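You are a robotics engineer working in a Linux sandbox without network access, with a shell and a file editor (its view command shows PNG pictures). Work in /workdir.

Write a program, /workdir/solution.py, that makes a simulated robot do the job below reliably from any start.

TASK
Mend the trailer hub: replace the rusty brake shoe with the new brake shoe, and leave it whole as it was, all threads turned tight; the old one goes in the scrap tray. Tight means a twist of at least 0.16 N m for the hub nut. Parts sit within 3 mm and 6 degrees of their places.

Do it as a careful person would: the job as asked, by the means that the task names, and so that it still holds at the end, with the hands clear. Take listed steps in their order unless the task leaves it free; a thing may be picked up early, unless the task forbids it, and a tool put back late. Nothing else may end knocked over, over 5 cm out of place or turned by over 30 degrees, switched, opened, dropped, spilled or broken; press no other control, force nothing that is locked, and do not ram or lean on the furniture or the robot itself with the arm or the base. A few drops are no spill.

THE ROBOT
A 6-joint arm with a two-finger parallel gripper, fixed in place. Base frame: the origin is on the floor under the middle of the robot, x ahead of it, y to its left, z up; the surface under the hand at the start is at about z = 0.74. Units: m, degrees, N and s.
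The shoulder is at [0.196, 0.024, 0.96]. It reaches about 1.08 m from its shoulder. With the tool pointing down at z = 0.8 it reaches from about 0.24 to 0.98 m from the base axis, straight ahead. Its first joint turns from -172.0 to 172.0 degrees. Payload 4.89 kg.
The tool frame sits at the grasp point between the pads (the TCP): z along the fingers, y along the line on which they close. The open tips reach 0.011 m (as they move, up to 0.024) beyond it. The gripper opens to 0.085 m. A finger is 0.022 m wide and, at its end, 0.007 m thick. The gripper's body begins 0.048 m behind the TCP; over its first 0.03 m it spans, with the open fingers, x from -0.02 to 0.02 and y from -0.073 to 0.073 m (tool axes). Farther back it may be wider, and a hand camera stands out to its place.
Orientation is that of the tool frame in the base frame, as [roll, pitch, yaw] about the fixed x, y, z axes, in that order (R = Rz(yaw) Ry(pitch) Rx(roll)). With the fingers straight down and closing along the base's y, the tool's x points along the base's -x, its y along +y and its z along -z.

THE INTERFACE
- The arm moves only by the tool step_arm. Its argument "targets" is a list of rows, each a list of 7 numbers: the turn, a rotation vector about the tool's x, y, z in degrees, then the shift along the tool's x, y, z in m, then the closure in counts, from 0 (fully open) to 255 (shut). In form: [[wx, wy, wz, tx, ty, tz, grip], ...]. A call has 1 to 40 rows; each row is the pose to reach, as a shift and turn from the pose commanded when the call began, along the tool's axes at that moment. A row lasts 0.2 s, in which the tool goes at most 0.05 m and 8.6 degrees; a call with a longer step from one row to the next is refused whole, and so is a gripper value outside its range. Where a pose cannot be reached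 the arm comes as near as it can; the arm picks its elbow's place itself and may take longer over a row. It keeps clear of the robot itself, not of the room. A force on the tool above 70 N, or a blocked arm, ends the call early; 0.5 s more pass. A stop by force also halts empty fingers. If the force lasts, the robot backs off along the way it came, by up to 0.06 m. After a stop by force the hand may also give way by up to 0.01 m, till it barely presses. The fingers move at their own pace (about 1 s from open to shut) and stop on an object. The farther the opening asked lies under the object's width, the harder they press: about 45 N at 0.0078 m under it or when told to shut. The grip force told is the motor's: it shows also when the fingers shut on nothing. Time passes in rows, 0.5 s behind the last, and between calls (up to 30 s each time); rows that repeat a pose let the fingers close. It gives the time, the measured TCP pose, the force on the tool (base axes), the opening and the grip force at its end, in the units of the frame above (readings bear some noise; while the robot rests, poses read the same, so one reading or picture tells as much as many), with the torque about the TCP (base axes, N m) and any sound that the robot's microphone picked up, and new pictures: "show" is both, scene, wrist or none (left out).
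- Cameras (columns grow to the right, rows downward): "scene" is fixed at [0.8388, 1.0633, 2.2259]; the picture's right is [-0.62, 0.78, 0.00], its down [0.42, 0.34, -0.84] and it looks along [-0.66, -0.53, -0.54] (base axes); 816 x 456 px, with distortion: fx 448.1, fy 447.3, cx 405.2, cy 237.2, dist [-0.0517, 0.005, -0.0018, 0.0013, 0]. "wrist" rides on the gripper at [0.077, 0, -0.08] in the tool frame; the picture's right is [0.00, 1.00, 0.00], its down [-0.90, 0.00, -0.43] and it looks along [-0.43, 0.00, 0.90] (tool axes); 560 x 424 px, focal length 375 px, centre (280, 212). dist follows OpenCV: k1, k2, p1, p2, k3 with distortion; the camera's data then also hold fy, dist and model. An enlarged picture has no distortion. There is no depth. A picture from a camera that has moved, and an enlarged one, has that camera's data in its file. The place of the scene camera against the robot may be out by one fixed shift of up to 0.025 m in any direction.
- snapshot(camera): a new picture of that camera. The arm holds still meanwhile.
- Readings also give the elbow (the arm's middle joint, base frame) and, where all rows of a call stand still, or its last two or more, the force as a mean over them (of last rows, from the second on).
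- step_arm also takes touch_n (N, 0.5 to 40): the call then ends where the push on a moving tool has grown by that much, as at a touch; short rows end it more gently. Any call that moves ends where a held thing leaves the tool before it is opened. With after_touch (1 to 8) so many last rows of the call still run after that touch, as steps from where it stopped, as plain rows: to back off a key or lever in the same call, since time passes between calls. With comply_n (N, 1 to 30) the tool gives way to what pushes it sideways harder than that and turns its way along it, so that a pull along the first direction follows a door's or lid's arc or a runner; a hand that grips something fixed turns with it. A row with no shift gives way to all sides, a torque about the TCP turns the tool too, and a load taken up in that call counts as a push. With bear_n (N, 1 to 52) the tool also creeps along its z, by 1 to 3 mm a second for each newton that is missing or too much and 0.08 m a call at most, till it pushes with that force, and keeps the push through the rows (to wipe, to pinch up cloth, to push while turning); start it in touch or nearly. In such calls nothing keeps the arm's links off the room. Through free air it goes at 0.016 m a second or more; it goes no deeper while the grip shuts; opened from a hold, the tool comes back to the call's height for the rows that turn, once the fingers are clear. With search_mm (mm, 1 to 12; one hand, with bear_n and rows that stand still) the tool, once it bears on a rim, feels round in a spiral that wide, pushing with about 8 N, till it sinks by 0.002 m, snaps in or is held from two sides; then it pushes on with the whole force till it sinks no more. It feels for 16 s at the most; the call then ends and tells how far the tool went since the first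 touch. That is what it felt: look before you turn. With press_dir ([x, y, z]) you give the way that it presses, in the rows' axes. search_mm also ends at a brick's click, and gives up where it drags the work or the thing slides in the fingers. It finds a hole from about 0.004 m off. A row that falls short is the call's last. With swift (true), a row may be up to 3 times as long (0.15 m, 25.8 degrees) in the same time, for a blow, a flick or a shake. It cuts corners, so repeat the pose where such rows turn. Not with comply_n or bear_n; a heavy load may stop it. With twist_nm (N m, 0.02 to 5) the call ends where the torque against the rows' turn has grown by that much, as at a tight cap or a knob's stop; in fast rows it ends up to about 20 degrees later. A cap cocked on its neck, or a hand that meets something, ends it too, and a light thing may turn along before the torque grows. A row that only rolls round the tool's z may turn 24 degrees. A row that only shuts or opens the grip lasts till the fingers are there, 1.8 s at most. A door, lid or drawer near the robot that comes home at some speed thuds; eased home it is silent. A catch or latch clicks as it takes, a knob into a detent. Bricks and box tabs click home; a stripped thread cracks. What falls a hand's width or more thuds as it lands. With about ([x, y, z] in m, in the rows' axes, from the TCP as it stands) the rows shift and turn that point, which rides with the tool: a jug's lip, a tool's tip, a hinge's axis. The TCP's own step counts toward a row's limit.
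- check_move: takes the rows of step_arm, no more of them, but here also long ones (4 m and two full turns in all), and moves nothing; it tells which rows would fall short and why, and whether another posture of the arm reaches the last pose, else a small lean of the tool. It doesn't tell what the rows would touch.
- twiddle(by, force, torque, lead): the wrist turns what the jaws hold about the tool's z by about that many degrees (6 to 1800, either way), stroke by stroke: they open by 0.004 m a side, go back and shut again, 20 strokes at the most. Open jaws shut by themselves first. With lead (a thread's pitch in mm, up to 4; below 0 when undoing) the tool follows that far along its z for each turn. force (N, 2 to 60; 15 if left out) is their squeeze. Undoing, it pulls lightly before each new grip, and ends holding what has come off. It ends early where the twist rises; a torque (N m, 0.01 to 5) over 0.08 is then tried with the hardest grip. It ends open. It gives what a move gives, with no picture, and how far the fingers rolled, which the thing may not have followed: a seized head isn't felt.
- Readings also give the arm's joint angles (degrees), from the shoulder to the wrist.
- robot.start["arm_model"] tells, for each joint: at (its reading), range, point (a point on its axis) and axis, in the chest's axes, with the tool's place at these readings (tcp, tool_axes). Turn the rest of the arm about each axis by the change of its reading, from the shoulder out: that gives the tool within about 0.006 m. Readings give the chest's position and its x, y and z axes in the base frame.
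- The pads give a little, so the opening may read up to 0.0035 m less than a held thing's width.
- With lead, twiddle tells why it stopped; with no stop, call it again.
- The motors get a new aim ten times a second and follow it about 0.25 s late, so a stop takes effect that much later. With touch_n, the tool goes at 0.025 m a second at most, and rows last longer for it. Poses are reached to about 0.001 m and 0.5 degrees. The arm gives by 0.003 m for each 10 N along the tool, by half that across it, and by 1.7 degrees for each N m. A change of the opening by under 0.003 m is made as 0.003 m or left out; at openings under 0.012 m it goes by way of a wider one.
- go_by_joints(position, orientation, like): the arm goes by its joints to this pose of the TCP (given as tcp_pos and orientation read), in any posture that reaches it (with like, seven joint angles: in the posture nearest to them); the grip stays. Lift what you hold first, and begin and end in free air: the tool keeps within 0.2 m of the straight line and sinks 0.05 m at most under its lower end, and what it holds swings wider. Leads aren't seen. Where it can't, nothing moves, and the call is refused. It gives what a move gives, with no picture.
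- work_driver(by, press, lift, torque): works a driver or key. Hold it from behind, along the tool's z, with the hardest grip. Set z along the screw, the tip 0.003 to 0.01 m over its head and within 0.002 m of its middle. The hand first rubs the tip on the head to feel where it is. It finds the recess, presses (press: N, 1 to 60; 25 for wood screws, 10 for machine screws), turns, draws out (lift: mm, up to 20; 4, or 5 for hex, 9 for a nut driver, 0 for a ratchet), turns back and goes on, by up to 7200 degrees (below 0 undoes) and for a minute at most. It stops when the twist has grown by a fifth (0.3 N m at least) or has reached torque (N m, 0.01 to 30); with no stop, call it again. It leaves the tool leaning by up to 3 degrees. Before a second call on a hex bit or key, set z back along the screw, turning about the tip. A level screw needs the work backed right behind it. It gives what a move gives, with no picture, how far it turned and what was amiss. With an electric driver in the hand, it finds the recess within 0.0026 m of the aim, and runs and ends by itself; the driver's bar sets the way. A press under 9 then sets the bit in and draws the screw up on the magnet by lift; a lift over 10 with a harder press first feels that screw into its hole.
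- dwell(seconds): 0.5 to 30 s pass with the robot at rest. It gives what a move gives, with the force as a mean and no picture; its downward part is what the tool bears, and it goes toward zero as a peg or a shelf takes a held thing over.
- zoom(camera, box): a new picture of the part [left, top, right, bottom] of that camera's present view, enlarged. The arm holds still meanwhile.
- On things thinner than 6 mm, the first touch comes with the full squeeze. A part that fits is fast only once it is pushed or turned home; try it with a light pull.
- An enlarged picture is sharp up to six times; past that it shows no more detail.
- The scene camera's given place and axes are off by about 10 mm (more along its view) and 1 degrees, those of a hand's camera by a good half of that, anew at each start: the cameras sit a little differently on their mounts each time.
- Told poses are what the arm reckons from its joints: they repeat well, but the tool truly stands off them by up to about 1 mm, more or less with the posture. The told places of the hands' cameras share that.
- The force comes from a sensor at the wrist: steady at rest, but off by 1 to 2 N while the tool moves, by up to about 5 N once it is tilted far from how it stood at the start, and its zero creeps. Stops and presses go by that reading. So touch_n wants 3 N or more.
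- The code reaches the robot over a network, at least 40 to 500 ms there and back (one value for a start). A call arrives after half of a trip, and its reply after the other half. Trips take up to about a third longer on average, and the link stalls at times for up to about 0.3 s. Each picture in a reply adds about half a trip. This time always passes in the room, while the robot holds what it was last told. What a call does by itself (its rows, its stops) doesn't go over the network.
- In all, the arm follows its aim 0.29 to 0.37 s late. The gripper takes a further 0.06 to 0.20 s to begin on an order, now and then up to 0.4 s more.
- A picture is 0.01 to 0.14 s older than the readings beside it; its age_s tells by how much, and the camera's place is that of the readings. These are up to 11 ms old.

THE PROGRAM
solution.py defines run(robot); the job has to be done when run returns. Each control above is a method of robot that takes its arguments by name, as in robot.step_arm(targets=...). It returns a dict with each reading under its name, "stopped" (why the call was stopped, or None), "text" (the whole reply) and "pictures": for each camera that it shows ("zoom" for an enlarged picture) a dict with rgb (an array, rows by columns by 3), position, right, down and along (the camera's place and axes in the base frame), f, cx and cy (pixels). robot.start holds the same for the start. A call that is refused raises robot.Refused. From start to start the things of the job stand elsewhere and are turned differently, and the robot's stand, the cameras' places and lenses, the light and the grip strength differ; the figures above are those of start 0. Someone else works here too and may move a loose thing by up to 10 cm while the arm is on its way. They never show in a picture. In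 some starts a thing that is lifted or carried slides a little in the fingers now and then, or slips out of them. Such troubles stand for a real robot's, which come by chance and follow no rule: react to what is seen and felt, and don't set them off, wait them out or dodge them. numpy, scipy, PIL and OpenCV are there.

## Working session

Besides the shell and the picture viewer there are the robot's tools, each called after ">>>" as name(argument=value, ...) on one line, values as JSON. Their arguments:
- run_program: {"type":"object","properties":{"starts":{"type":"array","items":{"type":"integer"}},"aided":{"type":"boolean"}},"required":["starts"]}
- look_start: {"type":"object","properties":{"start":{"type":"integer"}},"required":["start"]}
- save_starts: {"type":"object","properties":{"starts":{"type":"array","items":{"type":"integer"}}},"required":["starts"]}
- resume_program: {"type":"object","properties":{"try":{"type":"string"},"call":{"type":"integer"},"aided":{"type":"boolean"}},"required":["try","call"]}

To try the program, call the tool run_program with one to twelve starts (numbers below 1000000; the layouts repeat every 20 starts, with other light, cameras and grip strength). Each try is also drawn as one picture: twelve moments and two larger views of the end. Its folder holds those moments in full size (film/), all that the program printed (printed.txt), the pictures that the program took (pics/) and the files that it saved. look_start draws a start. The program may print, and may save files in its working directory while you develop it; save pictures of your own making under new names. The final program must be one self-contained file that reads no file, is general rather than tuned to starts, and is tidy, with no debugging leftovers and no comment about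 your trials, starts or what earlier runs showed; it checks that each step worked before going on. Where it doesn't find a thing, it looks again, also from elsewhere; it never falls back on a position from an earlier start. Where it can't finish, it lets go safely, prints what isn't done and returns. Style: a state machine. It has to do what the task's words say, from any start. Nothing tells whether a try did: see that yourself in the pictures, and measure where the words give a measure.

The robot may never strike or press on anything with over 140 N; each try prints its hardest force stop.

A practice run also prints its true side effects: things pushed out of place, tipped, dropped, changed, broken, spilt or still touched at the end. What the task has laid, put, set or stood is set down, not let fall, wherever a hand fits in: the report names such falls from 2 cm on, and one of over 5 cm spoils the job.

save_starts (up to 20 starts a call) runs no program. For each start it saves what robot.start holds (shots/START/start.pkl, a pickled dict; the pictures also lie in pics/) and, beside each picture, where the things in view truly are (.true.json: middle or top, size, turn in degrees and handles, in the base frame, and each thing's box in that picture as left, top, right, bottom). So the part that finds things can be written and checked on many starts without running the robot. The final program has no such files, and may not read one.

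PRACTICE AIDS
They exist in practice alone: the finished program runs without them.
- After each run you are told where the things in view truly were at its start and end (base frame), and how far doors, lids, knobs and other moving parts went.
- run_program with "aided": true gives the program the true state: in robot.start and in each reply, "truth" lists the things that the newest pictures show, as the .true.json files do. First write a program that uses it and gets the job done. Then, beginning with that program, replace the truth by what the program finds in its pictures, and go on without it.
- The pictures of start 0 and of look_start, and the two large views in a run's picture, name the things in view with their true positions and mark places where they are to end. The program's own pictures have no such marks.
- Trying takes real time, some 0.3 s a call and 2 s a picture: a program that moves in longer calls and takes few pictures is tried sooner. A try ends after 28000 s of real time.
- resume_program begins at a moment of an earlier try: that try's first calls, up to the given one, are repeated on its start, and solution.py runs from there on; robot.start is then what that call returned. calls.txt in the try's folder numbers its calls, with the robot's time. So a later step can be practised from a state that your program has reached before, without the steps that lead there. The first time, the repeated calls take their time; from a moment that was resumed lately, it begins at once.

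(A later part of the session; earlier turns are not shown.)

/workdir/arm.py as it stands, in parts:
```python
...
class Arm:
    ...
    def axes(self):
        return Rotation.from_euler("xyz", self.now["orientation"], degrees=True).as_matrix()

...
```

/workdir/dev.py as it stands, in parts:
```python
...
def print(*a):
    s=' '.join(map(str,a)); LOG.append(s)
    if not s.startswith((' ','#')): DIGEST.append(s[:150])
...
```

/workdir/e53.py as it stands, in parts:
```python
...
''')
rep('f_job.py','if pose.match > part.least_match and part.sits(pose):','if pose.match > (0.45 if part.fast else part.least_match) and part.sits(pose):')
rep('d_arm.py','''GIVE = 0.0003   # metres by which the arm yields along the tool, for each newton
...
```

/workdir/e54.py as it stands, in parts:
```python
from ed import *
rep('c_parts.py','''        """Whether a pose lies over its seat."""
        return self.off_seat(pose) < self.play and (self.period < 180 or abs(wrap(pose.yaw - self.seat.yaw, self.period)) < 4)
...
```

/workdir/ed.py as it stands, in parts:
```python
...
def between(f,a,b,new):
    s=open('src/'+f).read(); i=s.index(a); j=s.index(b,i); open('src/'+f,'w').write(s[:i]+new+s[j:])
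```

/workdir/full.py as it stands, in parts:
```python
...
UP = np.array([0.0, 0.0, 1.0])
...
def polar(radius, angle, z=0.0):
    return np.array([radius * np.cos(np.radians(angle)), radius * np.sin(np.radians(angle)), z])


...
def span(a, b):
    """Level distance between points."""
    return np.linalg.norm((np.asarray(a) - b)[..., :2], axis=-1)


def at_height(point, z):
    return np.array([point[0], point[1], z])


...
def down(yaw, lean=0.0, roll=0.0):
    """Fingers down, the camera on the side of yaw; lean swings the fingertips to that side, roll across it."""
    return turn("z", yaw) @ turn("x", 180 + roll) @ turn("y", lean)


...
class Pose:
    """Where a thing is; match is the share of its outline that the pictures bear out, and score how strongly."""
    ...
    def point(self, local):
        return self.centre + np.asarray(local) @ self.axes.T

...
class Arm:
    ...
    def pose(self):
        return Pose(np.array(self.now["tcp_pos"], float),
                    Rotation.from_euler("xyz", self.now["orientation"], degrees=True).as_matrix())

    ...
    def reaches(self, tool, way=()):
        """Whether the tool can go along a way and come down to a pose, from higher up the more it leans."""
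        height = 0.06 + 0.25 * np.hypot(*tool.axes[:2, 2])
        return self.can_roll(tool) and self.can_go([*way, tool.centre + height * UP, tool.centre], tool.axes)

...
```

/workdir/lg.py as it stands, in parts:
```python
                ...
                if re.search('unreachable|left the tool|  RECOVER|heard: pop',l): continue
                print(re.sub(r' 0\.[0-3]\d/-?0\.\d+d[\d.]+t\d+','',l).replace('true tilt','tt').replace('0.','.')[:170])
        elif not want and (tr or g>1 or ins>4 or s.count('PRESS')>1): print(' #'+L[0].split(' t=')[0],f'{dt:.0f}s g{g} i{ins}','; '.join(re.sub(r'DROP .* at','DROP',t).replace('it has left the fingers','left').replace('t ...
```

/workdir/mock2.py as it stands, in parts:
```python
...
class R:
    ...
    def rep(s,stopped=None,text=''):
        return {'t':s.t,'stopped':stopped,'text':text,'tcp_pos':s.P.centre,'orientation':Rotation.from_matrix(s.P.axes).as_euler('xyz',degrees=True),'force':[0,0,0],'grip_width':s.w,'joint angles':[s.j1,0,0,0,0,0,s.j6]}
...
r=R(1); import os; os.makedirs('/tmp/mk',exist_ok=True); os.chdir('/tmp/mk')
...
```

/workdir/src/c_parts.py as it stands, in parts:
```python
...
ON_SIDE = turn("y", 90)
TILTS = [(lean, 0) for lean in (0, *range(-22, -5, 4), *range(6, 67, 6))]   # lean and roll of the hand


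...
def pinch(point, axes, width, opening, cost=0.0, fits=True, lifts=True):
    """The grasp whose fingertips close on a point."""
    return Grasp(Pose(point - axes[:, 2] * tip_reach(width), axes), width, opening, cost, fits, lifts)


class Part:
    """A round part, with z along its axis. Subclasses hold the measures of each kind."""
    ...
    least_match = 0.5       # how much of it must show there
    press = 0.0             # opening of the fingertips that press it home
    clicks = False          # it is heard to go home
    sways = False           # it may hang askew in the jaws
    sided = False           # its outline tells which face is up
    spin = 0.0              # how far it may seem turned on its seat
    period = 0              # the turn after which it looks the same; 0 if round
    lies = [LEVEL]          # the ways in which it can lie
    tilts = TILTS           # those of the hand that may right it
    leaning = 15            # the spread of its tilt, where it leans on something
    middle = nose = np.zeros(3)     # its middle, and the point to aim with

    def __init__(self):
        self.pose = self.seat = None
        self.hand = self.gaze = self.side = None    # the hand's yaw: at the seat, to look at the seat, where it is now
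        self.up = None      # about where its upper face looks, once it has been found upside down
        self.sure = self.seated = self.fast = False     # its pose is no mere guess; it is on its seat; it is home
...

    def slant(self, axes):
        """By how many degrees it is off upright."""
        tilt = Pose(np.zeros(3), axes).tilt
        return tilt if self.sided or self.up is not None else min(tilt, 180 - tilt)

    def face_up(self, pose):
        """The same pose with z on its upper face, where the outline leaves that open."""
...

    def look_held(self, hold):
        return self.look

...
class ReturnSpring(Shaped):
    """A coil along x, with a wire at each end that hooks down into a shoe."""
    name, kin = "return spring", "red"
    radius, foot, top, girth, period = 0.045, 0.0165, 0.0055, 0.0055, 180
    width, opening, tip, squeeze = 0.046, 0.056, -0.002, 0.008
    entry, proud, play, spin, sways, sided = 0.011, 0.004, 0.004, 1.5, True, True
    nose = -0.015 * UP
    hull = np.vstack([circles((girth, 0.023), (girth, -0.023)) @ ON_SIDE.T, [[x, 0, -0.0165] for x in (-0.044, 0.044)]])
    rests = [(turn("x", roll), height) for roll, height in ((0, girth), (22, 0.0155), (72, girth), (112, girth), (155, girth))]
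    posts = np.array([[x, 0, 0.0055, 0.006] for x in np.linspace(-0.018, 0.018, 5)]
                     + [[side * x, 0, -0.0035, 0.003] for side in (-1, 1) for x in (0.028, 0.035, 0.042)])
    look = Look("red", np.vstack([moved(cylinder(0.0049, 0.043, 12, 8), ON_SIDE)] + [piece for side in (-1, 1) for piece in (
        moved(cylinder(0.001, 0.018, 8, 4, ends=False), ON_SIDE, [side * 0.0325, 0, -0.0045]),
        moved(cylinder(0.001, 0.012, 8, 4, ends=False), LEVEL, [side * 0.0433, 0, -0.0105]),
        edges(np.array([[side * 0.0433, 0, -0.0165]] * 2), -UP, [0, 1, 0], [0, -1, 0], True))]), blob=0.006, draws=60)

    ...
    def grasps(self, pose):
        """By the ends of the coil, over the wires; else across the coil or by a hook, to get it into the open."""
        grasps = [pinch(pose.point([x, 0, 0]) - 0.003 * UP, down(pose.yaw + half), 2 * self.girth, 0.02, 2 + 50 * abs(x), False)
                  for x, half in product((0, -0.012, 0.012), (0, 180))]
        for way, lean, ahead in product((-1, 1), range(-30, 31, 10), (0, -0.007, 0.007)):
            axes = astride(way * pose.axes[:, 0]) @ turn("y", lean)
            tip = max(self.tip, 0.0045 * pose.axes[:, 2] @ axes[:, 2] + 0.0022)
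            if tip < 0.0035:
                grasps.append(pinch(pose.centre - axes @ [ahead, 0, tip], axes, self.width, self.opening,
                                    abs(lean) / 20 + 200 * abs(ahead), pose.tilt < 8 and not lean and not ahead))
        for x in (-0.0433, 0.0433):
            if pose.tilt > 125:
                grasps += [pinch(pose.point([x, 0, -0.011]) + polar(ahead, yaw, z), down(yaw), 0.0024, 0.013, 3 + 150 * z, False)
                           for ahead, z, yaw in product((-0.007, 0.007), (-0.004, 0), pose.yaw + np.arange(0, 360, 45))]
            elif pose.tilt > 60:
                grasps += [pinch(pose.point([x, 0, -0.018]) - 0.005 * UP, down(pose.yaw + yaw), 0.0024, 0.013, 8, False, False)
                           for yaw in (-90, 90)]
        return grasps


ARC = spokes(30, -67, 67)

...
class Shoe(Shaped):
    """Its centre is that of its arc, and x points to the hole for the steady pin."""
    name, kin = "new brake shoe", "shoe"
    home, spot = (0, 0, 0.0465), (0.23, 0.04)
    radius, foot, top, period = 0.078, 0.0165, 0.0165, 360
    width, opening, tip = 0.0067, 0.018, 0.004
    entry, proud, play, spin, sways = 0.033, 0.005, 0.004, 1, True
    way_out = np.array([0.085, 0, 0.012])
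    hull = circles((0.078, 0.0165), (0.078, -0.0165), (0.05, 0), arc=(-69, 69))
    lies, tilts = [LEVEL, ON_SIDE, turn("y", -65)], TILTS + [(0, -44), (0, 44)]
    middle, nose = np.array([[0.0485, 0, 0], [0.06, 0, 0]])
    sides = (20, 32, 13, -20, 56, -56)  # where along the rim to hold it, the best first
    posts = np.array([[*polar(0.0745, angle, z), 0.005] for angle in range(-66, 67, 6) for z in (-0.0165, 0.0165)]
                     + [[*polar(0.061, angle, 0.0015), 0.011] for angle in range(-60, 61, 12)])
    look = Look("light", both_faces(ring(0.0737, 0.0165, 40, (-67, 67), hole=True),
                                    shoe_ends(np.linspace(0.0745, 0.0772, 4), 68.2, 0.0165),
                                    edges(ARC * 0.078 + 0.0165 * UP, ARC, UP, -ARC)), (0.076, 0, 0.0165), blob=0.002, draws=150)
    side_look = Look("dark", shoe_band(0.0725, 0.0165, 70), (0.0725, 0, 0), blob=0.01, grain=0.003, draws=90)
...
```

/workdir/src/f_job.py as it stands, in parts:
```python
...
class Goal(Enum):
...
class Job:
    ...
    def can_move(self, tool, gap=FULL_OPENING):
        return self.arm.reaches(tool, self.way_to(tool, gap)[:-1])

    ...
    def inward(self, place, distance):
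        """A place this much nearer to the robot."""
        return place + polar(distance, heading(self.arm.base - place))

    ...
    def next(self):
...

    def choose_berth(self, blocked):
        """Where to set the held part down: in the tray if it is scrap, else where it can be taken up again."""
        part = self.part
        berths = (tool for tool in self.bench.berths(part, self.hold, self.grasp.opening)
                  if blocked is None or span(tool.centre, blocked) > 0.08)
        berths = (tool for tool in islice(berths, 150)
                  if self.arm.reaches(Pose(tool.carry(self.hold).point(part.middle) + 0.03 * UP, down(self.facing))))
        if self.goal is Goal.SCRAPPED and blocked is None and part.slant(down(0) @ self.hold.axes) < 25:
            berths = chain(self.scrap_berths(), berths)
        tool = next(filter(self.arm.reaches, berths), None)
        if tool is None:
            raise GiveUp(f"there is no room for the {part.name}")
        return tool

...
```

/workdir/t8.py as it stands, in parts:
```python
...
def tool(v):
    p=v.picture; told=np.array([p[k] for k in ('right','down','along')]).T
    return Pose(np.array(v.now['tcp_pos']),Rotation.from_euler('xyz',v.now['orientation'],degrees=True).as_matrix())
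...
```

>>> run_program(starts=[2,4,14,0,5,7], aided=true)

```text
start 2: the program ran to its end; ended at 798 s after 387 calls; force stops 0; side effects: none; picture: runs/054_start2/film.png
truly, at the start (base frame, m): brake shoe middle [0.792, -0.002, 0.761], turned 33.0 degrees; brake drum middle [0.735, -0.212, 0.815], turned -135.0 degrees; dust cap middle [0.735, -0.212, 0.87], turned -135.0 degrees; shoe scrap top [0.919, 0.078, 0.749], turned -135.0 degrees
truly, at the end (base frame, m): brake shoe middle [0.792, -0.002, 0.761], turned 33.0 degrees; brake drum middle [0.735, -0.212, 0.815], turned -136.0 degrees; dust cap middle [0.735, -0.212, 0.87], turned -144.0 degrees; shoe scrap top [0.919, 0.078, 0.749], turned -135.0 degrees; stub axle stand middle [0.735, -0.212, 0.816], turned -135.0 degrees; brake pan middle [0.721, -0.198, 0.746], turned -135.0 degrees; brake leaflet middle [0.919, -0.428, 0.873], turned -140.0 degrees; scrap tray middle [0.919, 0.078, 0.76], turned -135.0 degrees
FLIPPED
The hub has its new shoe and is whole again; the rusty shoe is in the scrap tray.
END t 797.8 calls 387

start 4: the program ran to its end; ended at 719 s after 368 calls; force stops 0; side effects: none; picture: runs/054_start4/film.png
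truly, at the start (base frame, m): brake shoe middle [0.758, -0.062, 0.761], turned -135.0 degrees; brake drum middle [0.7, -0.247, 0.815], turned -135.0 degrees; dust cap middle [0.7, -0.247, 0.87], turned -135.0 degrees; shoe scrap top [0.884, 0.042, 0.749], turned -135.0 degrees; stub axle stand middle [0.7, -0.247, 0.816], turned -135.0 degrees; brake pan middle [0.686, -0.233, 0.746], turned -135.0 degrees
truly, at the end (base frame, m): brake shoe middle [0.758, -0.062, 0.761], turned -135.0 degrees; brake drum middle [0.7, -0.247, 0.815], turned -135.0 degrees; dust cap middle [0.7, -0.247, 0.87], turned -149.0 degrees; shoe scrap top [0.884, 0.042, 0.749], turned -135.0 degrees; stub axle stand middle [0.7, -0.247, 0.816], turned -135.0 degrees; brake pan middle [0.686, -0.233, 0.746], turned -135.0 degrees; brake leaflet middle [0.963, -0.405, 0.873], turned -138.0 degrees; scrap tray middle [0.884, 0.042, 0.76], turned -135.0 degrees
FLIPPED
The hub has its new shoe and is whole again; the rusty shoe is in the scrap tray.
END t 718.9 calls 368

start 14: the program ran to its end; ended at 838 s after 422 calls; force stops 0; side effects: none; picture: runs/054_start14/film.png
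truly, at the start (base frame, m): brake shoe middle [0.796, -0.277, 0.761], turned -135.0 degrees; brake drum middle [0.665, -0.424, 0.815], turned -135.0 degrees; dust cap middle [0.665, -0.424, 0.87], turned -135.0 degrees; shoe scrap top [0.849, -0.134, 0.749], turned -135.0 degrees
truly, at the end (base frame, m): brake shoe middle [0.796, -0.277, 0.761], turned -135.0 degrees; brake drum middle [0.665, -0.424, 0.815], turned -135.0 degrees; dust cap middle [0.665, -0.424, 0.87], turned -143.0 degrees; shoe scrap top [0.849, -0.134, 0.749], turned -135.0 degrees; stub axle stand middle [0.665, -0.424, 0.816], turned -135.0 degrees; brake pan middle [0.651, -0.41, 0.746], turned -135.0 degrees; brake leaflet middle [0.907, -0.639, 0.873], turned -129.0 degrees; scrap tray middle [0.849, -0.134, 0.76], turned -135.0 degrees
fit the dust cap: it has left the fingers
The hub has its new shoe and is whole again; the rusty shoe is in the scrap tray.
END t 838.3 calls 422

start 0: the program ran to its end; ended at 696 s after 440 calls; force stops 0; side effects: none; picture: runs/054_start0/film.png
truly, at the start (base frame, m): brake shoe middle [0.447, -0.616, 0.761], turned 171.0 degrees; brake drum middle [0.27, -0.67, 0.815], turned -180.0 degrees; dust cap middle [0.27, -0.67, 0.87], turned -180.0 degrees; shoe scrap top [0.605, -0.595, 0.749], turned 180.0 degrees; stub axle stand middle [0.27, -0.67, 0.816], turned 180.0 degrees; brake pan middle [0.27, -0.65, 0.746], turned 180.0 degrees
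truly, at the end (base frame, m): brake shoe middle [0.318, -0.67, 0.791], turned 0.0 degrees; return spring middle [0.347, -0.594, 0.758], turned 147.0 degrees; brake shoe middle [0.447, -0.616, 0.761], turned 171.0 degrees; steady spring middle [0.21, -0.67, 0.799], turned 180.0 degrees; return spring middle [0.193, -0.59, 0.758], turned 31.0 degrees; large bearing middle [0.27, -0.67, 0.79], turned 180.0 degrees; spacer tube middle [0.27, -0.67, 0.823], turned 180.0 degrees; brake drum middle [0.009, -0.709, 0.783], turned -180.0 degrees; thrust washer middle [0.304, -0.528, 0.748], turned -180.0 degrees; steady cap middle [0.21, -0.67, 0.812], turned -180.0 degrees; hub nut middle [0.238, -0.527, 0.753], turned -60.0 degrees; rusty brake shoe middle [0.222, -0.67, 0.791], turned -180.0 degrees; shoe scrap top [0.605, -0.595, 0.749], turned -180.0 degrees; brake pan middle [0.27, -0.65, 0.746], turned -180.0 degrees; stub axle stand middle [0.27, -0.67, 0.816], turned -180.0 degrees; scrap tray middle [0.605, -0.595, 0.76], turned -180.0 degrees
Giving up: too many attempts. Not done: take off the return spring; fit the return spring; fit the return spring; take off the return spring; take off
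While withdrawing: the arm was stopped: out of reach
END t 695.5 calls 440

start 5: the program ran to its end; ended at 1845 s after 964 calls; force stops 0; side effects: none; picture: runs/054_start5/film.png
truly, at the start (base frame, m): brake shoe middle [0.714, -0.126, 0.761], turned 20.0 degrees; brake drum middle [0.594, -0.283, 0.815], turned -135.0 degrees; dust cap middle [0.594, -0.283, 0.87], turned -135.0 degrees; shoe scrap top [0.778, 0.007, 0.749], turned -135.0 degrees; stub axle stand middle [0.594, -0.283, 0.816], turned -135.0 degrees; brake pan middle [0.58, -0.268, 0.746], turned -135.0 degrees; brake leaflet middle [0.775, -0.519, 0.873], turned -128.0 degrees
truly, at the end (base frame, m): brake shoe middle [0.628, -0.249, 0.791], turned 45.0 degrees; steady spring middle [0.637, -0.24, 0.799], turned -135.0 degrees; return spring middle [0.624, -0.142, 0.755], turned 163.0 degrees; brake shoe middle [0.714, -0.125, 0.761], turned 20.0 degrees; return spring middle [0.624, -0.313, 0.794], turned 45.0 degrees; large bearing middle [0.594, -0.282, 0.79], turned -135.0 degrees; spacer tube middle [0.594, -0.282, 0.823], turned -135.0 degrees; brake drum middle [0.438, -0.494, 0.783], turned -135.0 degrees; small bearing middle [0.384, -0.297, 0.752], turned -135.0 degrees; thrust washer middle [0.519, -0.159, 0.748], turned -135.0 degrees; steady cap middle [0.637, -0.24, 0.812], turned -135.0 degrees; hub nut middle [0.472, -0.205, 0.753], turned 105.0 degrees; dust cap middle [0.339, -0.373, 0.769], turned -135.0 degrees; rusty brake shoe middle [0.561, -0.316, 0.791], turned -135.0 degrees; shoe scrap top [0.778, 0.007, 0.749], turned -135.0 degrees; stub axle stand middle [0.594, -0.283, 0.816], turned -135.0 degrees
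fit the return spring: it has left the fingers
Giving up: too many attempts. Not done: fit the return spring; take off the return spring; take off the return spring; fit the return spring; fit the 
END t 1845.1 calls 964

start 7: the program ran to its end; ended at 1558 s after 745 calls; force stops 0; side effects: none; picture: runs/054_start7/film.png
truly, at the start (base frame, m): brake shoe middle [0.782, -0.187, 0.761], turned -157.0 degrees; brake drum middle [0.665, -0.353, 0.815], turned -135.0 degrees; dust cap middle [0.665, -0.353, 0.87], turned -135.0 degrees; shoe scrap top [0.849, -0.063, 0.749], turned -135.0 degrees
truly, at the end (base frame, m): brake shoe middle [0.698, -0.319, 0.791], turned 45.0 degrees; steady spring middle [0.707, -0.311, 0.799], turned -135.0 degrees; return spring middle [0.693, -0.212, 0.755], turned 166.0 degrees; brake shoe middle [0.782, -0.187, 0.761], turned -157.0 degrees; return spring middle [0.694, -0.381, 0.794], turned -136.0 degrees; large bearing middle [0.664, -0.353, 0.79], turned -135.0 degrees; spacer tube middle [0.664, -0.353, 0.823], turned -135.0 degrees; brake drum middle [0.511, -0.565, 0.783], turned -135.0 degrees; small bearing middle [0.455, -0.37, 0.752], turned -135.0 degrees; thrust washer middle [0.587, -0.229, 0.748], turned -135.0 degrees; steady cap middle [0.707, -0.311, 0.812], turned -135.0 degrees; hub nut middle [0.539, -0.276, 0.753], turned -15.0 degrees; dust cap middle [0.411, -0.445, 0.769], turned -135.0 degrees; rusty brake shoe middle [0.629, -0.387, 0.791], turned -129.0 degrees; shoe scrap top [0.848, -0.063, 0.749], turned -135.0 degrees; stub axle stand middle [0.665, -0.353, 0.816], turned -135.0 degrees
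fit the return spring: it has left the fingers
Giving up: too many attempts. Not done: fit the return spring; take off the return spring; take off the return spring; fit the return spring; fit the 
END t 1557.4 calls 745
```

```bash
cd /workdir; python lg.py '054*' | cut -c1-330; python lg.py 054_start2 8 | cut -c1-150; for r in 0 5 7; do echo == $r; tac runs/054_start$r/log.txt | sed '/^#/q' | tac | grep -v -e RECOVER -e 'left the tool' | sed -E 's/ 0\.[0-3][0-9]\/-?0\.[0-9]+d[0-9.]+t[0-9]+//g; s/true tilt/tt/; s/(fit|take off) the return spring: //' | cut -c1-150 | head -22; done
```

```text
== 054_start0 END t 695.5 calls 440
 #3 take off the dust cap 37s g1 i0 left
 #13 take off the return spring 165s g4 i0 DROP (100 61 120); left; DRAG; left; out of reach
 #14 take off the return spring -538s g3 i0 DROP (-87 14 130); left; DRAG; left; out of reach; out of reach; out of reach; out of reach; out of reach; out of reach; out of reach; out of reach; out of reach; out of reach; out of reach; out of reach; out of reach; out of reach; out of reach; out of reach; Giving up: too many attem
== 054_start14 END t 838.3 calls 422
 #8 fit the brake drum 71s g2 i2 
 #12 fit the dust cap 294s g7 i1 left; FLIPPED; left
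== 054_start2 END t 797.8 calls 387
 #8 fit the brake drum 73s g2 i2 
 #10 fit the thrust washer 52s g2 i1 noclose
 #12 fit the dust cap 227s g5 i1 FLIPPED
== 054_start4 END t 718.9 calls 368
 #8 fit the brake drum 69s g2 i2 
 #12 fit the dust cap 213s g5 i1 FLIPPED
== 054_start5 END t 1845.1 calls 964
 #14 take off the return spring 37s g1 i0 DROP (-95 -30 130); left
 #15 fit the return spring 341s g7 i1 DRAG; met; DROP (-124 -16 201); left
 #17 take off the return spring 34s g1 i0 DROP (96 63 120); left
 #18 take off the return spring 55s g1 i0 DROP (-88 14 130); left
 #19 fit the return spring 176s g4 i1 DROP (-79 42 208); left; DRAG; met
 #20 fit the return spring -1051s g19 i0 DROP (132 37 100); left; Giving up: too many attempts. Not done: fit the return spring; take off the return spring;
== 054_start7 END t 1557.4 calls 745
 #14 take off the return spring 48s g1 i0 DROP (-84 -58 120); left
 #15 fit the return spring 279s g5 i1 DROP (-133 23 129); left; DRAG; met
 #16 fit the return spring -754s g18 i0 DROP (34 48 124); left; left; Giving up: too many attempts. Not done: fit the return spring; take off the return spring;
== 054_start2 END t 797.8 calls 387
#8 fit the brake drum t=250 call=144
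  LOCATE v22 1.00/.60d.1t0 (-260 -40 50) tilt 0 err(0 -0 2) tt 0
  GRIP w=.066 yaw 90 lean 0 cost .0 fits True short -0
   1x in (0.1 0.4 0.3) [0.7 0.3 2. ]
  INSERT v25 .61/.29d.5t0 (1 0 140)
  LOCATE v26 1.00/.61d.1t0 1.00/.61d.1t0 (0 0 82) tilt 0 err(0 -0 2) tt 0
  APPROACH v27 S[1.00/.61] S[.89/.54] S[.94/.56] (0 0 83) tilt 0 err(1 -0 2) tt 0
  GRIP w=.066 yaw 98 lean 0 cost .0 fits True short -0
   1x in (-0.3 -0.0 -0.3) [ 4.  -1.6  2.5]
  INSERT v29 .66/.36d.4t0 (-1 1 141)
  LOCATE v30 1.00/.62d.6t0 seated err(0 -0 2) tt 0
== 0
#14 take off the return spring t=538 call=346
  LOCATE v50 0.94/0.44d0.7t0 seated err(1 -0 0) tt 0
  GRIP w=0.0459 yaw 91 lean 0 cost 0.0 fits True short 0
DROP return spring at (-87 14 130)
  SET_DOWN v51 (-80 58 130)
it has left the fingers
  LOCATE v51 S[0.97/0.50] (-150 5 11) tilt 111 err(0 1 0) tt 112
  APPROACH v52 S[0.97/0.50] S[0.97/0.47] S[0.98/0.45] (-150 5 11) tilt 112 err(-0 1 1) tt 112
DRAG
  GRIP w=0.0024 yaw -133 lean 0 cost 8.0 fits False short 1
it has left the fingers
  LOCATE v54 S[0.78/0.29] S[0.98/0.45] (-152 20 -3) tilt 67 err(1 -2 -2) tt 73
  APPROACH v56 S[0.98/0.45] S[0.97/0.44] S[1.00/0.44] (-152 21 1) tilt 72 err(1 -1 0) tt 73
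  GRIP w=0.0459 yaw -109 lean 10 cost 1.9 fits False short -0
      unreachable (-94 94 20) would fall short: row 18, 19, 20, 21, 22, 23, 24, 25 (row 18: the arm would meet the robot
      unreachable (-93 93 23) would fall short: row 18, 19, 20, 21, 22, 23, 24, 25 (row 18: the arm would meet the robot
      unreachable (-97 89 23) would fall short: row 18, 19, 20, 21, 22, 23, 24 (row 18: the arm would meet the robot's b
      unreachable (-89 97 23) would fall short: row 19, 20, 21, 22, 23, 24, 25, 26 (row 19: the arm would meet the robot
      unreachable (-93 93 25) would fall short: row 19, 20, 21, 22, 23, 24, 25 (row 19: the arm would meet the robot's b
      unreachable (-96 89 25) would fall short: row 19, 20, 21, 22, 23, 24 (row 19: the arm would meet the robot's body;
      unreachable (-89 96 25) would fall short: row 19, 20, 21, 22, 23, 24, 25, 26 (row 19: the arm would meet the robot
  SET_DOWN v58 (-101 82 184)
== 5
#20 fit the return spring t=1051 call=583
  LOCATE v93 0.98/0.57d0.3t155 (93 81 31) tilt 155 err(1 1 1) tt 157
  APPROACH v94 S[1.00/0.60] S[0.97/0.54] S[0.97/0.59] (93 82 31) tilt 155 err(1 1 1) tt 157
  GRIP w=0.0025 yaw 77 lean 0 cost 2.4 fits False short 0
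DROP return spring at (132 37 100)
  SET_DOWN v96 (132 37 70)
it has left the fingers
  LOCATE v96 S[0.98/0.52] (111 72 19) tilt 158 err(0 -1 -0) tt 158
  APPROACH v97 S[0.98/0.52] S[0.97/0.48] S[0.98/0.55] (110 72 19) tilt 155 err(-0 -0 1) tt 158
  GRIP w=0.0025 yaw 28 lean 0 cost 2.4 fits False short 0
  SET_DOWN v99 (132 37 74)
  LOCATE v99 0.97/0.54d3.3t155 (118 78 19) tilt 155 err(0 1 1) tt 158
  APPROACH v100 S[0.97/0.54] S[0.97/0.49] S[0.98/0.51] (117 78 19) tilt 155 err(0 1 1) tt 158
  GRIP w=0.0025 yaw 27 lean 0 cost 2.4 fits False short -1
  SET_DOWN v102 (132 37 74)
  LOCATE v102 0.97/0.54d2.2t155 (117 78 19) tilt 155 err(-0 -0 1) tt 158
  APPROACH v103 S[0.98/0.54] S[0.98/0.44] S[0.97/0.52] (117 78 19) tilt 155 err(0 -0 1) tt 158
  GRIP w=0.0025 yaw 27 lean 0 cost 2.4 fits False short 1
  SET_DOWN v105 (131 37 75)
  LOCATE v105 0.97/0.52d1.1t155 (115 78 19) tilt 155 err(-0 0 1) tt 158
  APPROACH v106 S[0.98/0.52] S[0.97/0.47] S[0.98/0.51] (115 78 19) tilt 155 err(0 0 1) tt 158
  GRIP w=0.0025 yaw 28 lean 0 cost 2.4 fits False short -0
== 7
#16 fit the return spring t=754 call=386
  LOCATE v61 0.91/0.47d0.1t0 (77 77 2) tilt 0 err(-0 1 -0) tt 0
  GRIP w=0.046 yaw 45 lean 0 cost 0.0 fits True short 0
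DROP return spring at (34 48 124)
it has left the fingers
  LOCATE v64 S[0.98/0.40] (-4 22 46) tilt 149 err(2 0 -5) tt 149
  APPROACH v65 S[0.98/0.40] S[0.94/0.39] S[0.98/0.44] (-5 24 52) tilt 148 err(0 1 1) tt 149
  GRIP w=0.0023 yaw 58 lean 0 cost 2.4 fits False short -0
  SET_DOWN v67 (183 133 70)
  LOCATE v67 0.72/0.32d4.3t72 (133 106 1) tilt 72 err(4 2 -6) tt 158
  APPROACH v68 S[0.97/0.48] S[0.95/0.49] S[0.98/0.47] (124 108 19) tilt 155 err(-0 1 0) tt 158
  GRIP w=0.0023 yaw -172 lean 0 cost 2.4 fits False short -0
  SET_DOWN v70 (131 37 75)
  LOCATE v70 0.97/0.50d1.8t155 (116 78 19) tilt 155 err(0 1 0) tt 158
  APPROACH v71 S[0.98/0.49] S[0.95/0.46] S[0.98/0.52] (116 78 19) tilt 155 err(-0 1 0) tt 158
  GRIP w=0.0023 yaw 27 lean 0 cost 2.4 fits False short 0
  SET_DOWN v73 (132 37 75)
  LOCATE v73 0.97/0.52d3.2t155 (117 78 19) tilt 155 err(-0 1 0) tt 157
  APPROACH v74 S[0.98/0.52] S[0.95/0.49] S[0.98/0.52] (117 78 19) tilt 155 err(-0 1 0) tt 157
  GRIP w=0.0023 yaw 27 lean 0 cost 2.4 fits False short -0
  SET_DOWN v76 (131 37 75)
  LOCATE v76 0.97/0.52d1.4t155 (116 78 19) tilt 155 err(-0 1 0) tt 158
```

```bash
cd /workdir && tac runs/054_start0/log.txt | sed '/^#/q' | tac | sed -n '22,34p' | cut -c1-200; awk '/^#13/,/^#14/' runs/054_start0/log.txt | grep -v unreach | sed -E 's/ 0\.[0-3][0-9]\/-?0\.[0-9]+d[0-9.]+t[0-9]+//g; s/true tilt/tt/; s/(fit|take off) the return spring: //' | cut -c1-150 | sed -n '7,26p'; wc -l runs/054_start0/calls.txt; tail -24 runs/054_start0/calls.txt | head -8 | cut -c1-400
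```

```text
      unreachable (-89 97 23) would fall short: row 19, 20, 21, 22, 23, 24, 25, 26 (row 19: the arm would meet the robot
      unreachable (-93 93 25) would fall short: row 19, 20, 21, 22, 23, 24, 25 (row 19: the arm would meet the robot's b
      unreachable (-96 89 25) would fall short: row 19, 20, 21, 22, 23, 24 (row 19: the arm would meet the robot's body;
      unreachable (-89 96 25) would fall short: row 19, 20, 21, 22, 23, 24, 25, 26 (row 19: the arm would meet the robot
  SET_DOWN v58 (-101 82 184)
take off the return spring: the arm was stopped: out of reach
  RECOVER v58 (-101 82 203)
      unreachable (-94 94 20) would fall short: row 1, 2, 3, 11, 12, 13, 14, 15 (row 1: the arm would meet the robot's b
      unreachable (-93 93 23) would fall short: row 10, 11, 12, 13, 14 (row 10: the arm would meet the robot's body; sho
      unreachable (-97 89 23) would fall short: row 1, 2, 8, 9, 10, 11, 12 (row 1: the arm would meet the robot's body; 
  SET_DOWN v58 (-96 108 31)
take off the return spring: the arm was stopped: out of reach
  RECOVER v58 (-96 108 31)
  RECOVER v40 (101 61 160)
  LOCATE v40 S[0.95/0.48] (124 122 22) tilt 127 err(0 -0 9) tt 112
  APPROACH v41 S[0.95/0.48] S[1.00/0.49] S[0.98/0.45] (124 124 11) tilt 112 err(0 -0 1) tt 112
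DRAG
  GRIP w=0.0024 yaw -132 lean 0 cost 8.0 fits False short -0
  LOCATE v43 0.97/0.45d0.5t112 (142 141 11) tilt 112 err(1 1 1) tt 112
  APPROACH v44 S[0.98/0.47] S[0.98/0.46] S[1.00/0.49] (142 141 11) tilt 112 err(1 1 1) tt 112
  GRIP w=0.0459 yaw -133 lean 10 cost 0.5 fits False short -0
      [318] step_arm ['heard: thud'] stopped in row 36: the held thing left the tool; the commanded pose is F [1.0, 0.0, -1.1] w 0.0367 at (-287 -3 21
  SET_DOWN v46 (-287 -3 211)
it has left the fingers
  RECOVER v46 (-303 -22 233)
the arm was stopped: out of reach
  RECOVER v46 (-315 15 279)
  LOCATE v46 S[0.95/0.44] (-268 -0 51) tilt 68 err(1 0 2) tt 73
  APPROACH v47 S[0.95/0.44] S[0.95/0.44] S[0.97/0.44] (-268 -1 51) tilt 72 err(1 -0 1) tt 73
  GRIP w=0.0459 yaw 62 lean 0 cost 1.4 fits False short -0
  SET_DOWN v49 (104 123 49)
  LOCATE v49 0.77/0.30d1.2t0 (78 78 2) tilt 0 err(2 1 0) tt 23
#14 take off the return spring t=538 call=346
440 runs/054_start0/calls.txt
417 668.9 s check_move
418 669.0 s check_move
419 669.1 s check_move
420 669.2 s check_move
421 669.3 s check_move
422 669.4 s check_move
423 673.3 s step_arm
424 676.4 s step_arm
```

```bash
cd /workdir && cat > e55.py <<'EOF'
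from ed import *
rep('c_parts.py','''TILTS = [(lean, 0) for lean in (0, *range(-22, -5, 4), *range(6, 67, 6))]   # lean and roll of the hand
''','''LEANS = [(lean, 0) for lean in (0, *range(-22, -5, 4), *range(6, 67, 6))]   # tilts of the hand: lean and roll
ROLLS = [(0, -44), (0, 44)]
''')
rep('c_parts.py','tilts = TILTS           #','tilts = LEANS           #')
rep('c_parts.py','TILTS + [(0, -44), (0, 44)]','LEANS + ROLLS')
rep('c_parts.py','''    nose = -0.015 * UP
''','''    nose, tilts = -0.015 * UP, LEANS + ROLLS
''')
rep('c_parts.py','''    def look_held(self, hold):
        """The hooks, which''','''    def slant(self, axes):
        """A slope of the coil counts on top, since it cannot stand on its end."""
        return super().slant(axes) + abs(np.degrees(np.arcsin(np.clip(axes[2, 0], -1, 1))))

    def look_held(self, hold):
        """The hooks, which''')
between('c_parts.py','        for x in (-0.0433, 0.0433):\n            if pose.tilt','ARC = spokes','''        return grasps + self.hook_grasps(pose, -0.0433) + self.hook_grasps(pose, 0.0433)

    def hook_grasps(self, pose, x):
        """A hook that stands up can lift it, and one that lies flat can draw it aside."""
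        if pose.tilt > 125:
            return [pinch(pose.point([x, 0, -0.011]) + polar(ahead, yaw, z), down(yaw), 0.0024, 0.013, 6 + 150 * z, False)
                    for ahead, z, yaw in product((-0.007, 0.007), (-0.004, 0), pose.yaw + np.arange(0, 360, 45))]
        place = at_height(pose.point([x, 0, -0.018]), pose.point([x, 0, 0])[2] - 0.004)
        return [pinch(place, down(pose.yaw + yaw), 0.0024, 0.013, 8, False, False) for yaw in (-90, 90) if pose.tilt > 60]


''')
rep('f_job.py','''        tool = next(filter(self.arm.reaches, berths), None)
''','''        tool = next(filter(self.can_lower, berths), None)
''')
rep('f_job.py','''    def choose_berth(self, blocked):
''','''    def can_lower(self, tool):
        """A slanting arm needs room to spare between itself and the robot's body."""
        if tool.tilt > 155:
            return self.arm.reaches(tool)
        return self.can_move(tool, None) and self.arm.reaches(Pose(self.inward(tool.centre, 0.05), tool.axes))

    def choose_berth(self, blocked):
''')
EOF
python e55.py; cat > test4.py <<'EOF'
CAP=800
def DROP(J,r):
    if isinstance(J.part,ReturnSpring) and J.step>=13: return r.uniform(.03,.25 if J.part is J.springs[1] else .17) if r.random()<.6 else None
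def prepare(J,spy):
    J.plan=J.plan[:9]+([(Goal.PARKED,s) for s in J.springs]+[(Goal.FITTED,s) for s in J.springs[::-1]])*3
    spy.flip=True; sl=Part.slant
    def slant(s,axes):
        if J.step!=11: return sl(s,axes)
        if s.pose.tilt>140 and s.sure and spy.flip and spy.state=='APPROACH': spy.flip=False; print('FLIPPED')
        return 180-sl(s,axes) if spy.flip else sl(s,axes)
    Part.slant=slant
    f=ReturnSpring.grasps; spy.dragged=set()
    def grasps(s,pose):
        G=f(s,pose)
        if J.step==11 and spy.flip: return [replace(g,fits=False) for g in G]
        if len(spy.dragged)<2 and J.step not in spy.dragged and span(pose.centre,J.hub.centre)>.09 and any(not g.lifts for g in G): return [g for g in G if not g.lifts]
        return G
    ReturnSpring.grasps=grasps
    g=J.grip
    def grip():
        if not J.grasp.lifts: spy.dragged.add(J.step); print('DRAG')
        return g()
    J.grip=grip
EOF
./mk.sh && OMP_NUM_THREADS=1 python mock2.py; ./mk.sh test4.py; cat h9.py | head -20
```

```text
The hub has its new shoe and is whole again; the rusty shoe is in the scrap tray.
END t 738.1244313725554 calls 477
import sys,glob,time
import solution as S
from solution import *
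for spec in sys.argv[1:]:
    run,step,k=spec.split(':'); D,A=loads(open(glob.glob(f'runs/{run}/ck{int(step):02d}_*')[0],'rb').read())
    J=Job.__new__(Job); J.__dict__.update(D); J.goal,J.part=J.plan[int(step)]; p=J.part
    J.bench=Bench(J.hub,J.bench.things,J.drum)
    x=pickle.load(open(glob.glob(f'runs/{run}/v{int(k):03d}_*')[0],'rb'))[3]; p.pose=Pose(*x['pose']); p.seated=False
    J.arm=type('A',(),{'reaches':staticmethod(lambda t:True)}); J.misses=[]
    print(spec,p.name,mm(J.hub.local(p.pose.centre)),'yaw %.0f tilt %.0f'%(wrap(p.pose.yaw-J.hub.yaw),p.pose.tilt)); 
    for i in range(5):
        t=time.process_time(); g=J.choose_grasp(); J.misses.append(g.tool)
        print('   w%.1f'%(g.width*1e3),'tips',mm(J.hub.local(g.tool.point(tip_reach(g.width)*UP))),'yaw %.0f lean %.0f cost %.1f room %.1f'%(wrap(yaw_of(g.tool.axes)-J.hub.yaw),180-g.tool.tilt,g.cost,1e3*hand_room(g.tool,g.opening,J.bench.posts(p))),g.fits,g.lifts,'lead',mm([np.linalg.norm(J.lead_in(g).centre-g.tool.centre)]),'%.1fs'%(time.process_time()-t))
builtins.print('\n'.join(LOG))
```

>>> run_program(starts=[0,5,7,13], aided=true)

```text
start 0: the program ran to its end; ended at 1367 s after 800 calls; force stops 0; side effects: none; picture: runs/055_start0/film.png
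truly, at the start (base frame, m): brake shoe middle [0.447, -0.616, 0.761], turned 171.0 degrees; brake drum middle [0.27, -0.67, 0.815], turned -180.0 degrees; dust cap middle [0.27, -0.67, 0.87], turned -180.0 degrees; shoe scrap top [0.605, -0.595, 0.749], turned 180.0 degrees; stub axle stand middle [0.27, -0.67, 0.816], turned 180.0 degrees; brake pan middle [0.27, -0.65, 0.746], turned 180.0 degrees
truly, at the end (base frame, m): brake shoe middle [0.318, -0.67, 0.791], turned 0.0 degrees; return spring middle [0.513, -0.711, 0.749], turned -91.0 degrees; brake shoe middle [0.447, -0.616, 0.761], turned 171.0 degrees; steady spring middle [0.21, -0.67, 0.799], turned -180.0 degrees; return spring middle [0.194, -0.593, 0.758], turned 45.0 degrees; large bearing middle [0.27, -0.67, 0.79], turned 180.0 degrees; spacer tube middle [0.27, -0.67, 0.823], turned 180.0 degrees; brake drum middle [0.01, -0.709, 0.783], turned -180.0 degrees; small bearing middle [0.111, -0.531, 0.752], turned -180.0 degrees; thrust washer middle [0.303, -0.528, 0.748], turned -180.0 degrees; hub nut middle [0.173, -0.532, 0.753], turned -48.0 degrees; dust cap middle [0.025, -0.555, 0.769], turned 180.0 degrees; rusty brake shoe middle [0.222, -0.67, 0.791], turned -180.0 degrees; shoe scrap top [0.605, -0.595, 0.749], turned -180.0 degrees; stub axle stand middle [0.27, -0.67, 0.816], turned -180.0 degrees; brake pan middle [0.27, -0.65, 0.746], turned -180.0 degrees
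Traceback (most recent call last):
  File "solution.py", line 1904, in run
    try: J.run()
         ~~~~~^^
  File "solution.py", line 1252, in run
aches
    return self.can_roll(tool) and self.can_go([*way, tool.centre + height * UP, tool.centre], tool.axes)
                                   ~~~~~~~~~~~^^^^^^^^^^^^^^^^^^^^^^^^^^^^^^^^^^^^^^^^^^^^^^^^^^^^^^^^^^^
  File "solution.py", line 982, in can_go
    return "every row is in reach" in self.robot.check_move(targets=rows)["text"]
                                      ~~~~~~~~~~~~~~~~~~~~~^^^^^^^^^^^^^^
  File "solution.py", line 1824, in call
    if s.n>CAP or s.k>CAP/5: raise RuntimeError('call cap')
                             ^^^^^^^^^^^^^^^^^^^^^^^^^^^^^^
RuntimeError: call cap

END t 1366.5 calls 801

start 5: the program ran to its end; ended at 1185 s after 593 calls; force stops 0; side effects: none; picture: runs/055_start5/film.png
truly, at the start (base frame, m): brake shoe middle [0.714, -0.126, 0.761], turned 20.0 degrees; brake drum middle [0.594, -0.283, 0.815], turned -135.0 degrees; dust cap middle [0.594, -0.283, 0.87], turned -135.0 degrees; shoe scrap top [0.778, 0.007, 0.749], turned -135.0 degrees; stub axle stand middle [0.594, -0.283, 0.816], turned -135.0 degrees; brake pan middle [0.58, -0.268, 0.746], turned -135.0 degrees; brake leaflet middle [0.775, -0.519, 0.873], turned -128.0 degrees
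truly, at the end (base frame, m): brake shoe middle [0.628, -0.249, 0.791], turned 45.0 degrees; return spring middle [0.595, -0.173, 0.758], turned -180.0 degrees; brake shoe middle [0.714, -0.126, 0.761], turned 20.0 degrees; steady spring middle [0.552, -0.325, 0.799], turned -135.0 degrees; return spring middle [0.457, -0.306, 0.749], turned -45.0 degrees; large bearing middle [0.594, -0.282, 0.79], turned -135.0 degrees; spacer tube middle [0.594, -0.282, 0.823], turned -135.0 degrees; brake drum middle [0.438, -0.493, 0.783], turned -135.0 degrees; small bearing middle [0.385, -0.298, 0.752], turned -135.0 degrees; thrust washer middle [0.519, -0.16, 0.748], turned -135.0 degrees; steady cap middle [0.552, -0.325, 0.812], turned -135.0 degrees; hub nut middle [0.471, -0.205, 0.753], turned -15.0 degrees; dust cap middle [0.34, -0.374, 0.769], turned -135.0 degrees; rusty brake shoe middle [0.56, -0.316, 0.791], turned -135.0 degrees; shoe scrap top [0.778, 0.007, 0.749], turned -135.0 degrees; stub axle stand middle [0.594, -0.283, 0.816], turned -135.0 degrees
Giving up: too many attempts. Not done: fit the return spring; fit the return spring; take off the return spring; take off the return spring; fit the 
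END t 1185.3 calls 593

start 7: the program ran to its end; ended at 1309 s after 591 calls; force stops 0; side effects: none; picture: runs/055_start7/film.png
truly, at the start (base frame, m): brake shoe middle [0.782, -0.187, 0.761], turned -157.0 degrees; brake drum middle [0.665, -0.353, 0.815], turned -135.0 degrees; dust cap middle [0.665, -0.353, 0.87], turned -135.0 degrees; shoe scrap top [0.849, -0.063, 0.749], turned -135.0 degrees
truly, at the end (base frame, m): brake shoe middle [0.699, -0.319, 0.791], turned 45.0 degrees; return spring middle [0.664, -0.245, 0.758], turned 180.0 degrees; brake shoe middle [0.782, -0.187, 0.761], turned -157.0 degrees; steady spring middle [0.622, -0.396, 0.799], turned -135.0 degrees; return spring middle [0.527, -0.377, 0.749], turned -45.0 degrees; large bearing middle [0.664, -0.353, 0.79], turned -135.0 degrees; spacer tube middle [0.664, -0.353, 0.823], turned -135.0 degrees; brake drum middle [0.51, -0.566, 0.783], turned -135.0 degrees; small bearing middle [0.454, -0.369, 0.752], turned -135.0 degrees; thrust washer middle [0.588, -0.23, 0.748], turned -135.0 degrees; steady cap middle [0.622, -0.396, 0.812], turned -135.0 degrees; hub nut middle [0.54, -0.276, 0.753], turned 105.0 degrees; dust cap middle [0.45, -0.451, 0.769], turned -136.0 degrees; rusty brake shoe middle [0.631, -0.387, 0.791], turned -135.0 degrees; shoe scrap top [0.848, -0.063, 0.749], turned -135.0 degrees; stub axle stand middle [0.665, -0.353, 0.816], turned -135.0 degrees
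Giving up: too many attempts. Not done: fit the return spring; fit the return spring; take off the return spring; take off the return spring; fit the 
END t 1308.6 calls 591

start 13: the program ran to its end; ended at 1211 s after 591 calls; force stops 0; side effects: none; picture: runs/055_start13/film.png
truly, at the start (base frame, m): brake shoe middle [0.794, -0.239, 0.761], turned -135.0 degrees; brake drum middle [0.736, -0.424, 0.815], turned -135.0 degrees; dust cap middle [0.736, -0.424, 0.87], turned -135.0 degrees; shoe scrap top [0.919, -0.134, 0.749], turned -135.0 degrees
truly, at the end (base frame, m): brake shoe middle [0.769, -0.39, 0.791], turned 45.0 degrees; return spring middle [0.736, -0.315, 0.758], turned -180.0 degrees; brake shoe middle [0.794, -0.239, 0.761], turned -135.0 degrees; steady spring middle [0.693, -0.466, 0.799], turned -135.0 degrees; return spring middle [0.598, -0.449, 0.749], turned 135.0 degrees; large bearing middle [0.735, -0.424, 0.79], turned -135.0 degrees; spacer tube middle [0.735, -0.424, 0.823], turned -135.0 degrees; brake drum middle [0.583, -0.637, 0.783], turned -135.0 degrees; small bearing middle [0.525, -0.441, 0.752], turned -135.0 degrees; thrust washer middle [0.658, -0.301, 0.748], turned -135.0 degrees; steady cap middle [0.693, -0.466, 0.812], turned -135.0 degrees; hub nut middle [0.585, -0.359, 0.753], turned 103.0 degrees; dust cap middle [0.482, -0.517, 0.769], turned -135.0 degrees; rusty brake shoe middle [0.702, -0.458, 0.791], turned -135.0 degrees; shoe scrap top [0.919, -0.134, 0.749], turned -135.0 degrees; stub axle stand middle [0.736, -0.424, 0.816], turned -135.0 degrees
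Giving up: too many attempts. Not done: fit the return spring; fit the return spring; take off the return spring; take off the return spring; fit the 
END t 1210.7 calls 591
```

```bash
cd /workdir; python lg.py '055*' | cut -c1-230; for r in 0 5 7 13; do awk '/^#11/,/^#12/' runs/055_start$r/log.txt | grep -oE 'APPROACH.* tilt [0-9]+$|GRIP w=[0-9.]+|FLIPPED' | sed -E 's/APPROACH.* tilt/t/; s/GRIP //' | tr '\n' ' '; echo; done
```

```text
== 055_start0 END t 1366.5 calls 801
 #11 fit the return spring 543s g10 i1 noclose; DRAG; FLIPPED
 #14 take off the return spring 39s g1 i0 DROP (-83 -59 121); left
 #15 fit the return spring 206s g4 i1 DRAG; noclose
 #16 fit the return spring 63s g2 i1 DROP (77 77 120); left
 #17 take off the return spring 98s g2 i0 DROP (101 60 120); left
 #19 fit the return spring -1359s g0 i0 Traceback (most recent call last):; call cap; 
== 055_start13 END t 1210.7 calls 591
 #11 fit the return spring -306s g20 i0 Giving up: too many attempts. Not done: fit the return spring; fit the return spring; take
== 055_start5 END t 1185.3 calls 593
 #11 fit the return spring -299s g20 i0 Giving up: too many attempts. Not done: fit the return spring; fit the return spring; take
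== 055_start7 END t 1308.6 calls 591
 #11 fit the return spring -318s g20 i0 Giving up: too many attempts. Not done: fit the return spring; fit the return spring; take
t 0 w=0.0459 t 112 w=0.0383 t 112 w=0.0024 t 112 w=0.0456 FLIPPED t 158 w=0.0024 t 157 w=0.0105 t 158 w=0.0105 t 73 w=0.0459 t 22 w=0.0459 w=0.0459 
t 0 w=0.0461 t 0 w=0.0461 t 0 w=0.0461 t 0 w=0.0461 t 112 w=0.0104 t 73 w=0.0461 t 73 w=0.0461 t 73 w=0.0461 t 73 w=0.0461 t 73 w=0.0461 t 73 w=0.0461 t 73 w=0.0461 t 73 w=0.0461 t 73 w=0.0461 t 73 w=0.0461 t 73 w=0.0461 t 73 w=0.0461 t 73 w=0.0461 t 73 w=0.0461 t 73 w=0.0461 
t 0 w=0.046 t 0 w=0.046 t 112 w=0.0104 t 73 w=0.046 t 73 w=0.046 t 73 w=0.046 t 73 w=0.046 t 73 w=0.046 t 73 w=0.046 t 73 w=0.046 t 73 w=0.046 t 73 w=0.046 t 73 w=0.046 t 73 w=0.046 t 73 w=0.046 t 73 w=0.046 t 73 w=0.046 t 73 w=0.046 t 73 w=0.046 t 73 w=0.046 
t 0 w=0.046 t 0 w=0.046 t 73 w=0.046 t 73 w=0.046 t 73 w=0.046 t 73 w=0.046 t 73 w=0.046 t 73 w=0.046 t 73 w=0.046 t 73 w=0.046 t 73 w=0.046 t 73 w=0.046 t 73 w=0.046 t 73 w=0.046 t 73 w=0.046 t 73 w=0.046 t 73 w=0.046 t 73 w=0.046 t 73 w=0.046 t 73 w=0.046 
```

```bash
cd /workdir && grep snapshot runs/054_start7/calls.txt | sed -n '67,69p'; ls runs/054_start7/ck16*; cat res.py | cut -c1-200; awk '/^#11/,/^#12/' runs/055_start0/log.txt | grep -v -e unreach -e RECOVER | sed -E 's/ 0\.[0-3][0-9]\/-?0\.[0-9]+d[0-9.]+t[0-9]+//g; s/ S\[[^]]*\]//g; s/true tilt/tt/; s/(fit|take off) the return spring: //' | cut -c1-110 | sed -n '18,36p'; awk '/^#15/,/^#16/' runs/055_start0/log.txt | grep -v -e unreach -e RECOVER | sed -E 's/ 0\.[0-3][0-9]\/-?0\.[0-9]+d[0-9.]+t[0-9]+//g; s/ S\[[^]]*\]//g; s/true tilt/tt/; s/(fit|take off) the return spring: //' | cut -c1-110 | head -14
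```

```text
415 805.9 s snapshot
428 862.6 s snapshot
433 866.6 s snapshot
runs/054_start7/ck16_386.ck
Part.sure=True
def prepare(J,spy):
    p=J.plan[J.step+1][1]; p.seated=p.sure=p.fast=False; J.arm.aim=J.arm.pose; J.arm.gap=J.arm.opening
    J.plan=J.plan[:J.step+2]+[(Goal.FITTED,p)]*(J.plan[J.step+1][0] is Goal.PARKED)
  LOCATE v39 0.94/0.46d1.8t155 (-75 73 31) tilt 155 err(-0 0 1) tt 158
FLIPPED
  APPROACH v40 (-74 73 31) tilt 155 err(1 1 1) tt 158
  GRIP w=0.0024 yaw 121 lean 0 cost 5.4 fits False short 0
  SET_DOWN v42 (-100 119 80)
  LOCATE v42 0.97/0.48d1.1t155 (-114 78 19) tilt 155 err(1 0 1) tt 157
  APPROACH v43 (-114 77 19) tilt 155 err(1 -0 1) tt 157
  GRIP w=0.0105 yaw 60 lean 0 cost 2.6 fits False short -0
  SET_DOWN v45 (177 -49 53)
  LOCATE v45 0.56/0.23d6.6t112 (221 -59 17) tilt 158 err(-0 1 -1) tt 158
  APPROACH v46 (220 -60 19) tilt 155 err(-0 0 1) tt 158
  GRIP w=0.0105 yaw -89 lean 0 cost 2.0 fits False short -0
  SET_DOWN v48 (178 -40 52)
  LOCATE v48 (252 -41 3) tilt 71 err(-0 0 3) tt 73
  APPROACH v49 (252 -40 1) tilt 72 err(0 1 0) tt 73
  GRIP w=0.0459 yaw 180 lean 0 cost 0.0 fits False short -0
  SET_DOWN v51 (-98 112 63)
  LOCATE v51 0.81/0.38d3.9t22 (-79 78 14) tilt 22 err(2 -4 10) tt 22
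  APPROACH v52 (-79 81 6) tilt 22 err(1 -1 3) tt 22
#15 fit the return spring t=941 call=563
  LOCATE v70 1.00/0.45d0.3t72 (-132 -96 1) tilt 72 err(1 -0 0) tt 73
  APPROACH v71 (-132 -95 1) tilt 72 err(1 -0 0) tt 73
DRAG
  GRIP w=0.0 yaw 145 lean 16 cost 10.5 fits False short 4
the fingers have not closed on it
  LOCATE v73 1.00/0.45d0.2t72 (-132 -96 1) tilt 72 err(0 -0 0) tt 73
  APPROACH v74 (-132 -95 1) tilt 72 err(0 -0 0) tt 73
  GRIP w=0.0459 yaw 132 lean 0 cost 0.0 fits False short 0
  SET_DOWN v76 (-99 112 63)
  LOCATE v76 0.83/0.37d3.8t22 (-79 78 14) tilt 22 err(2 -4 10) tt 22
  APPROACH v77 (-79 81 6) tilt 22 err(1 -1 3) tt 22
  GRIP w=0.0459 yaw -59 lean 20 cost 1.0 fits False short 0
  SET_DOWN v79 (-98 112 65)
```

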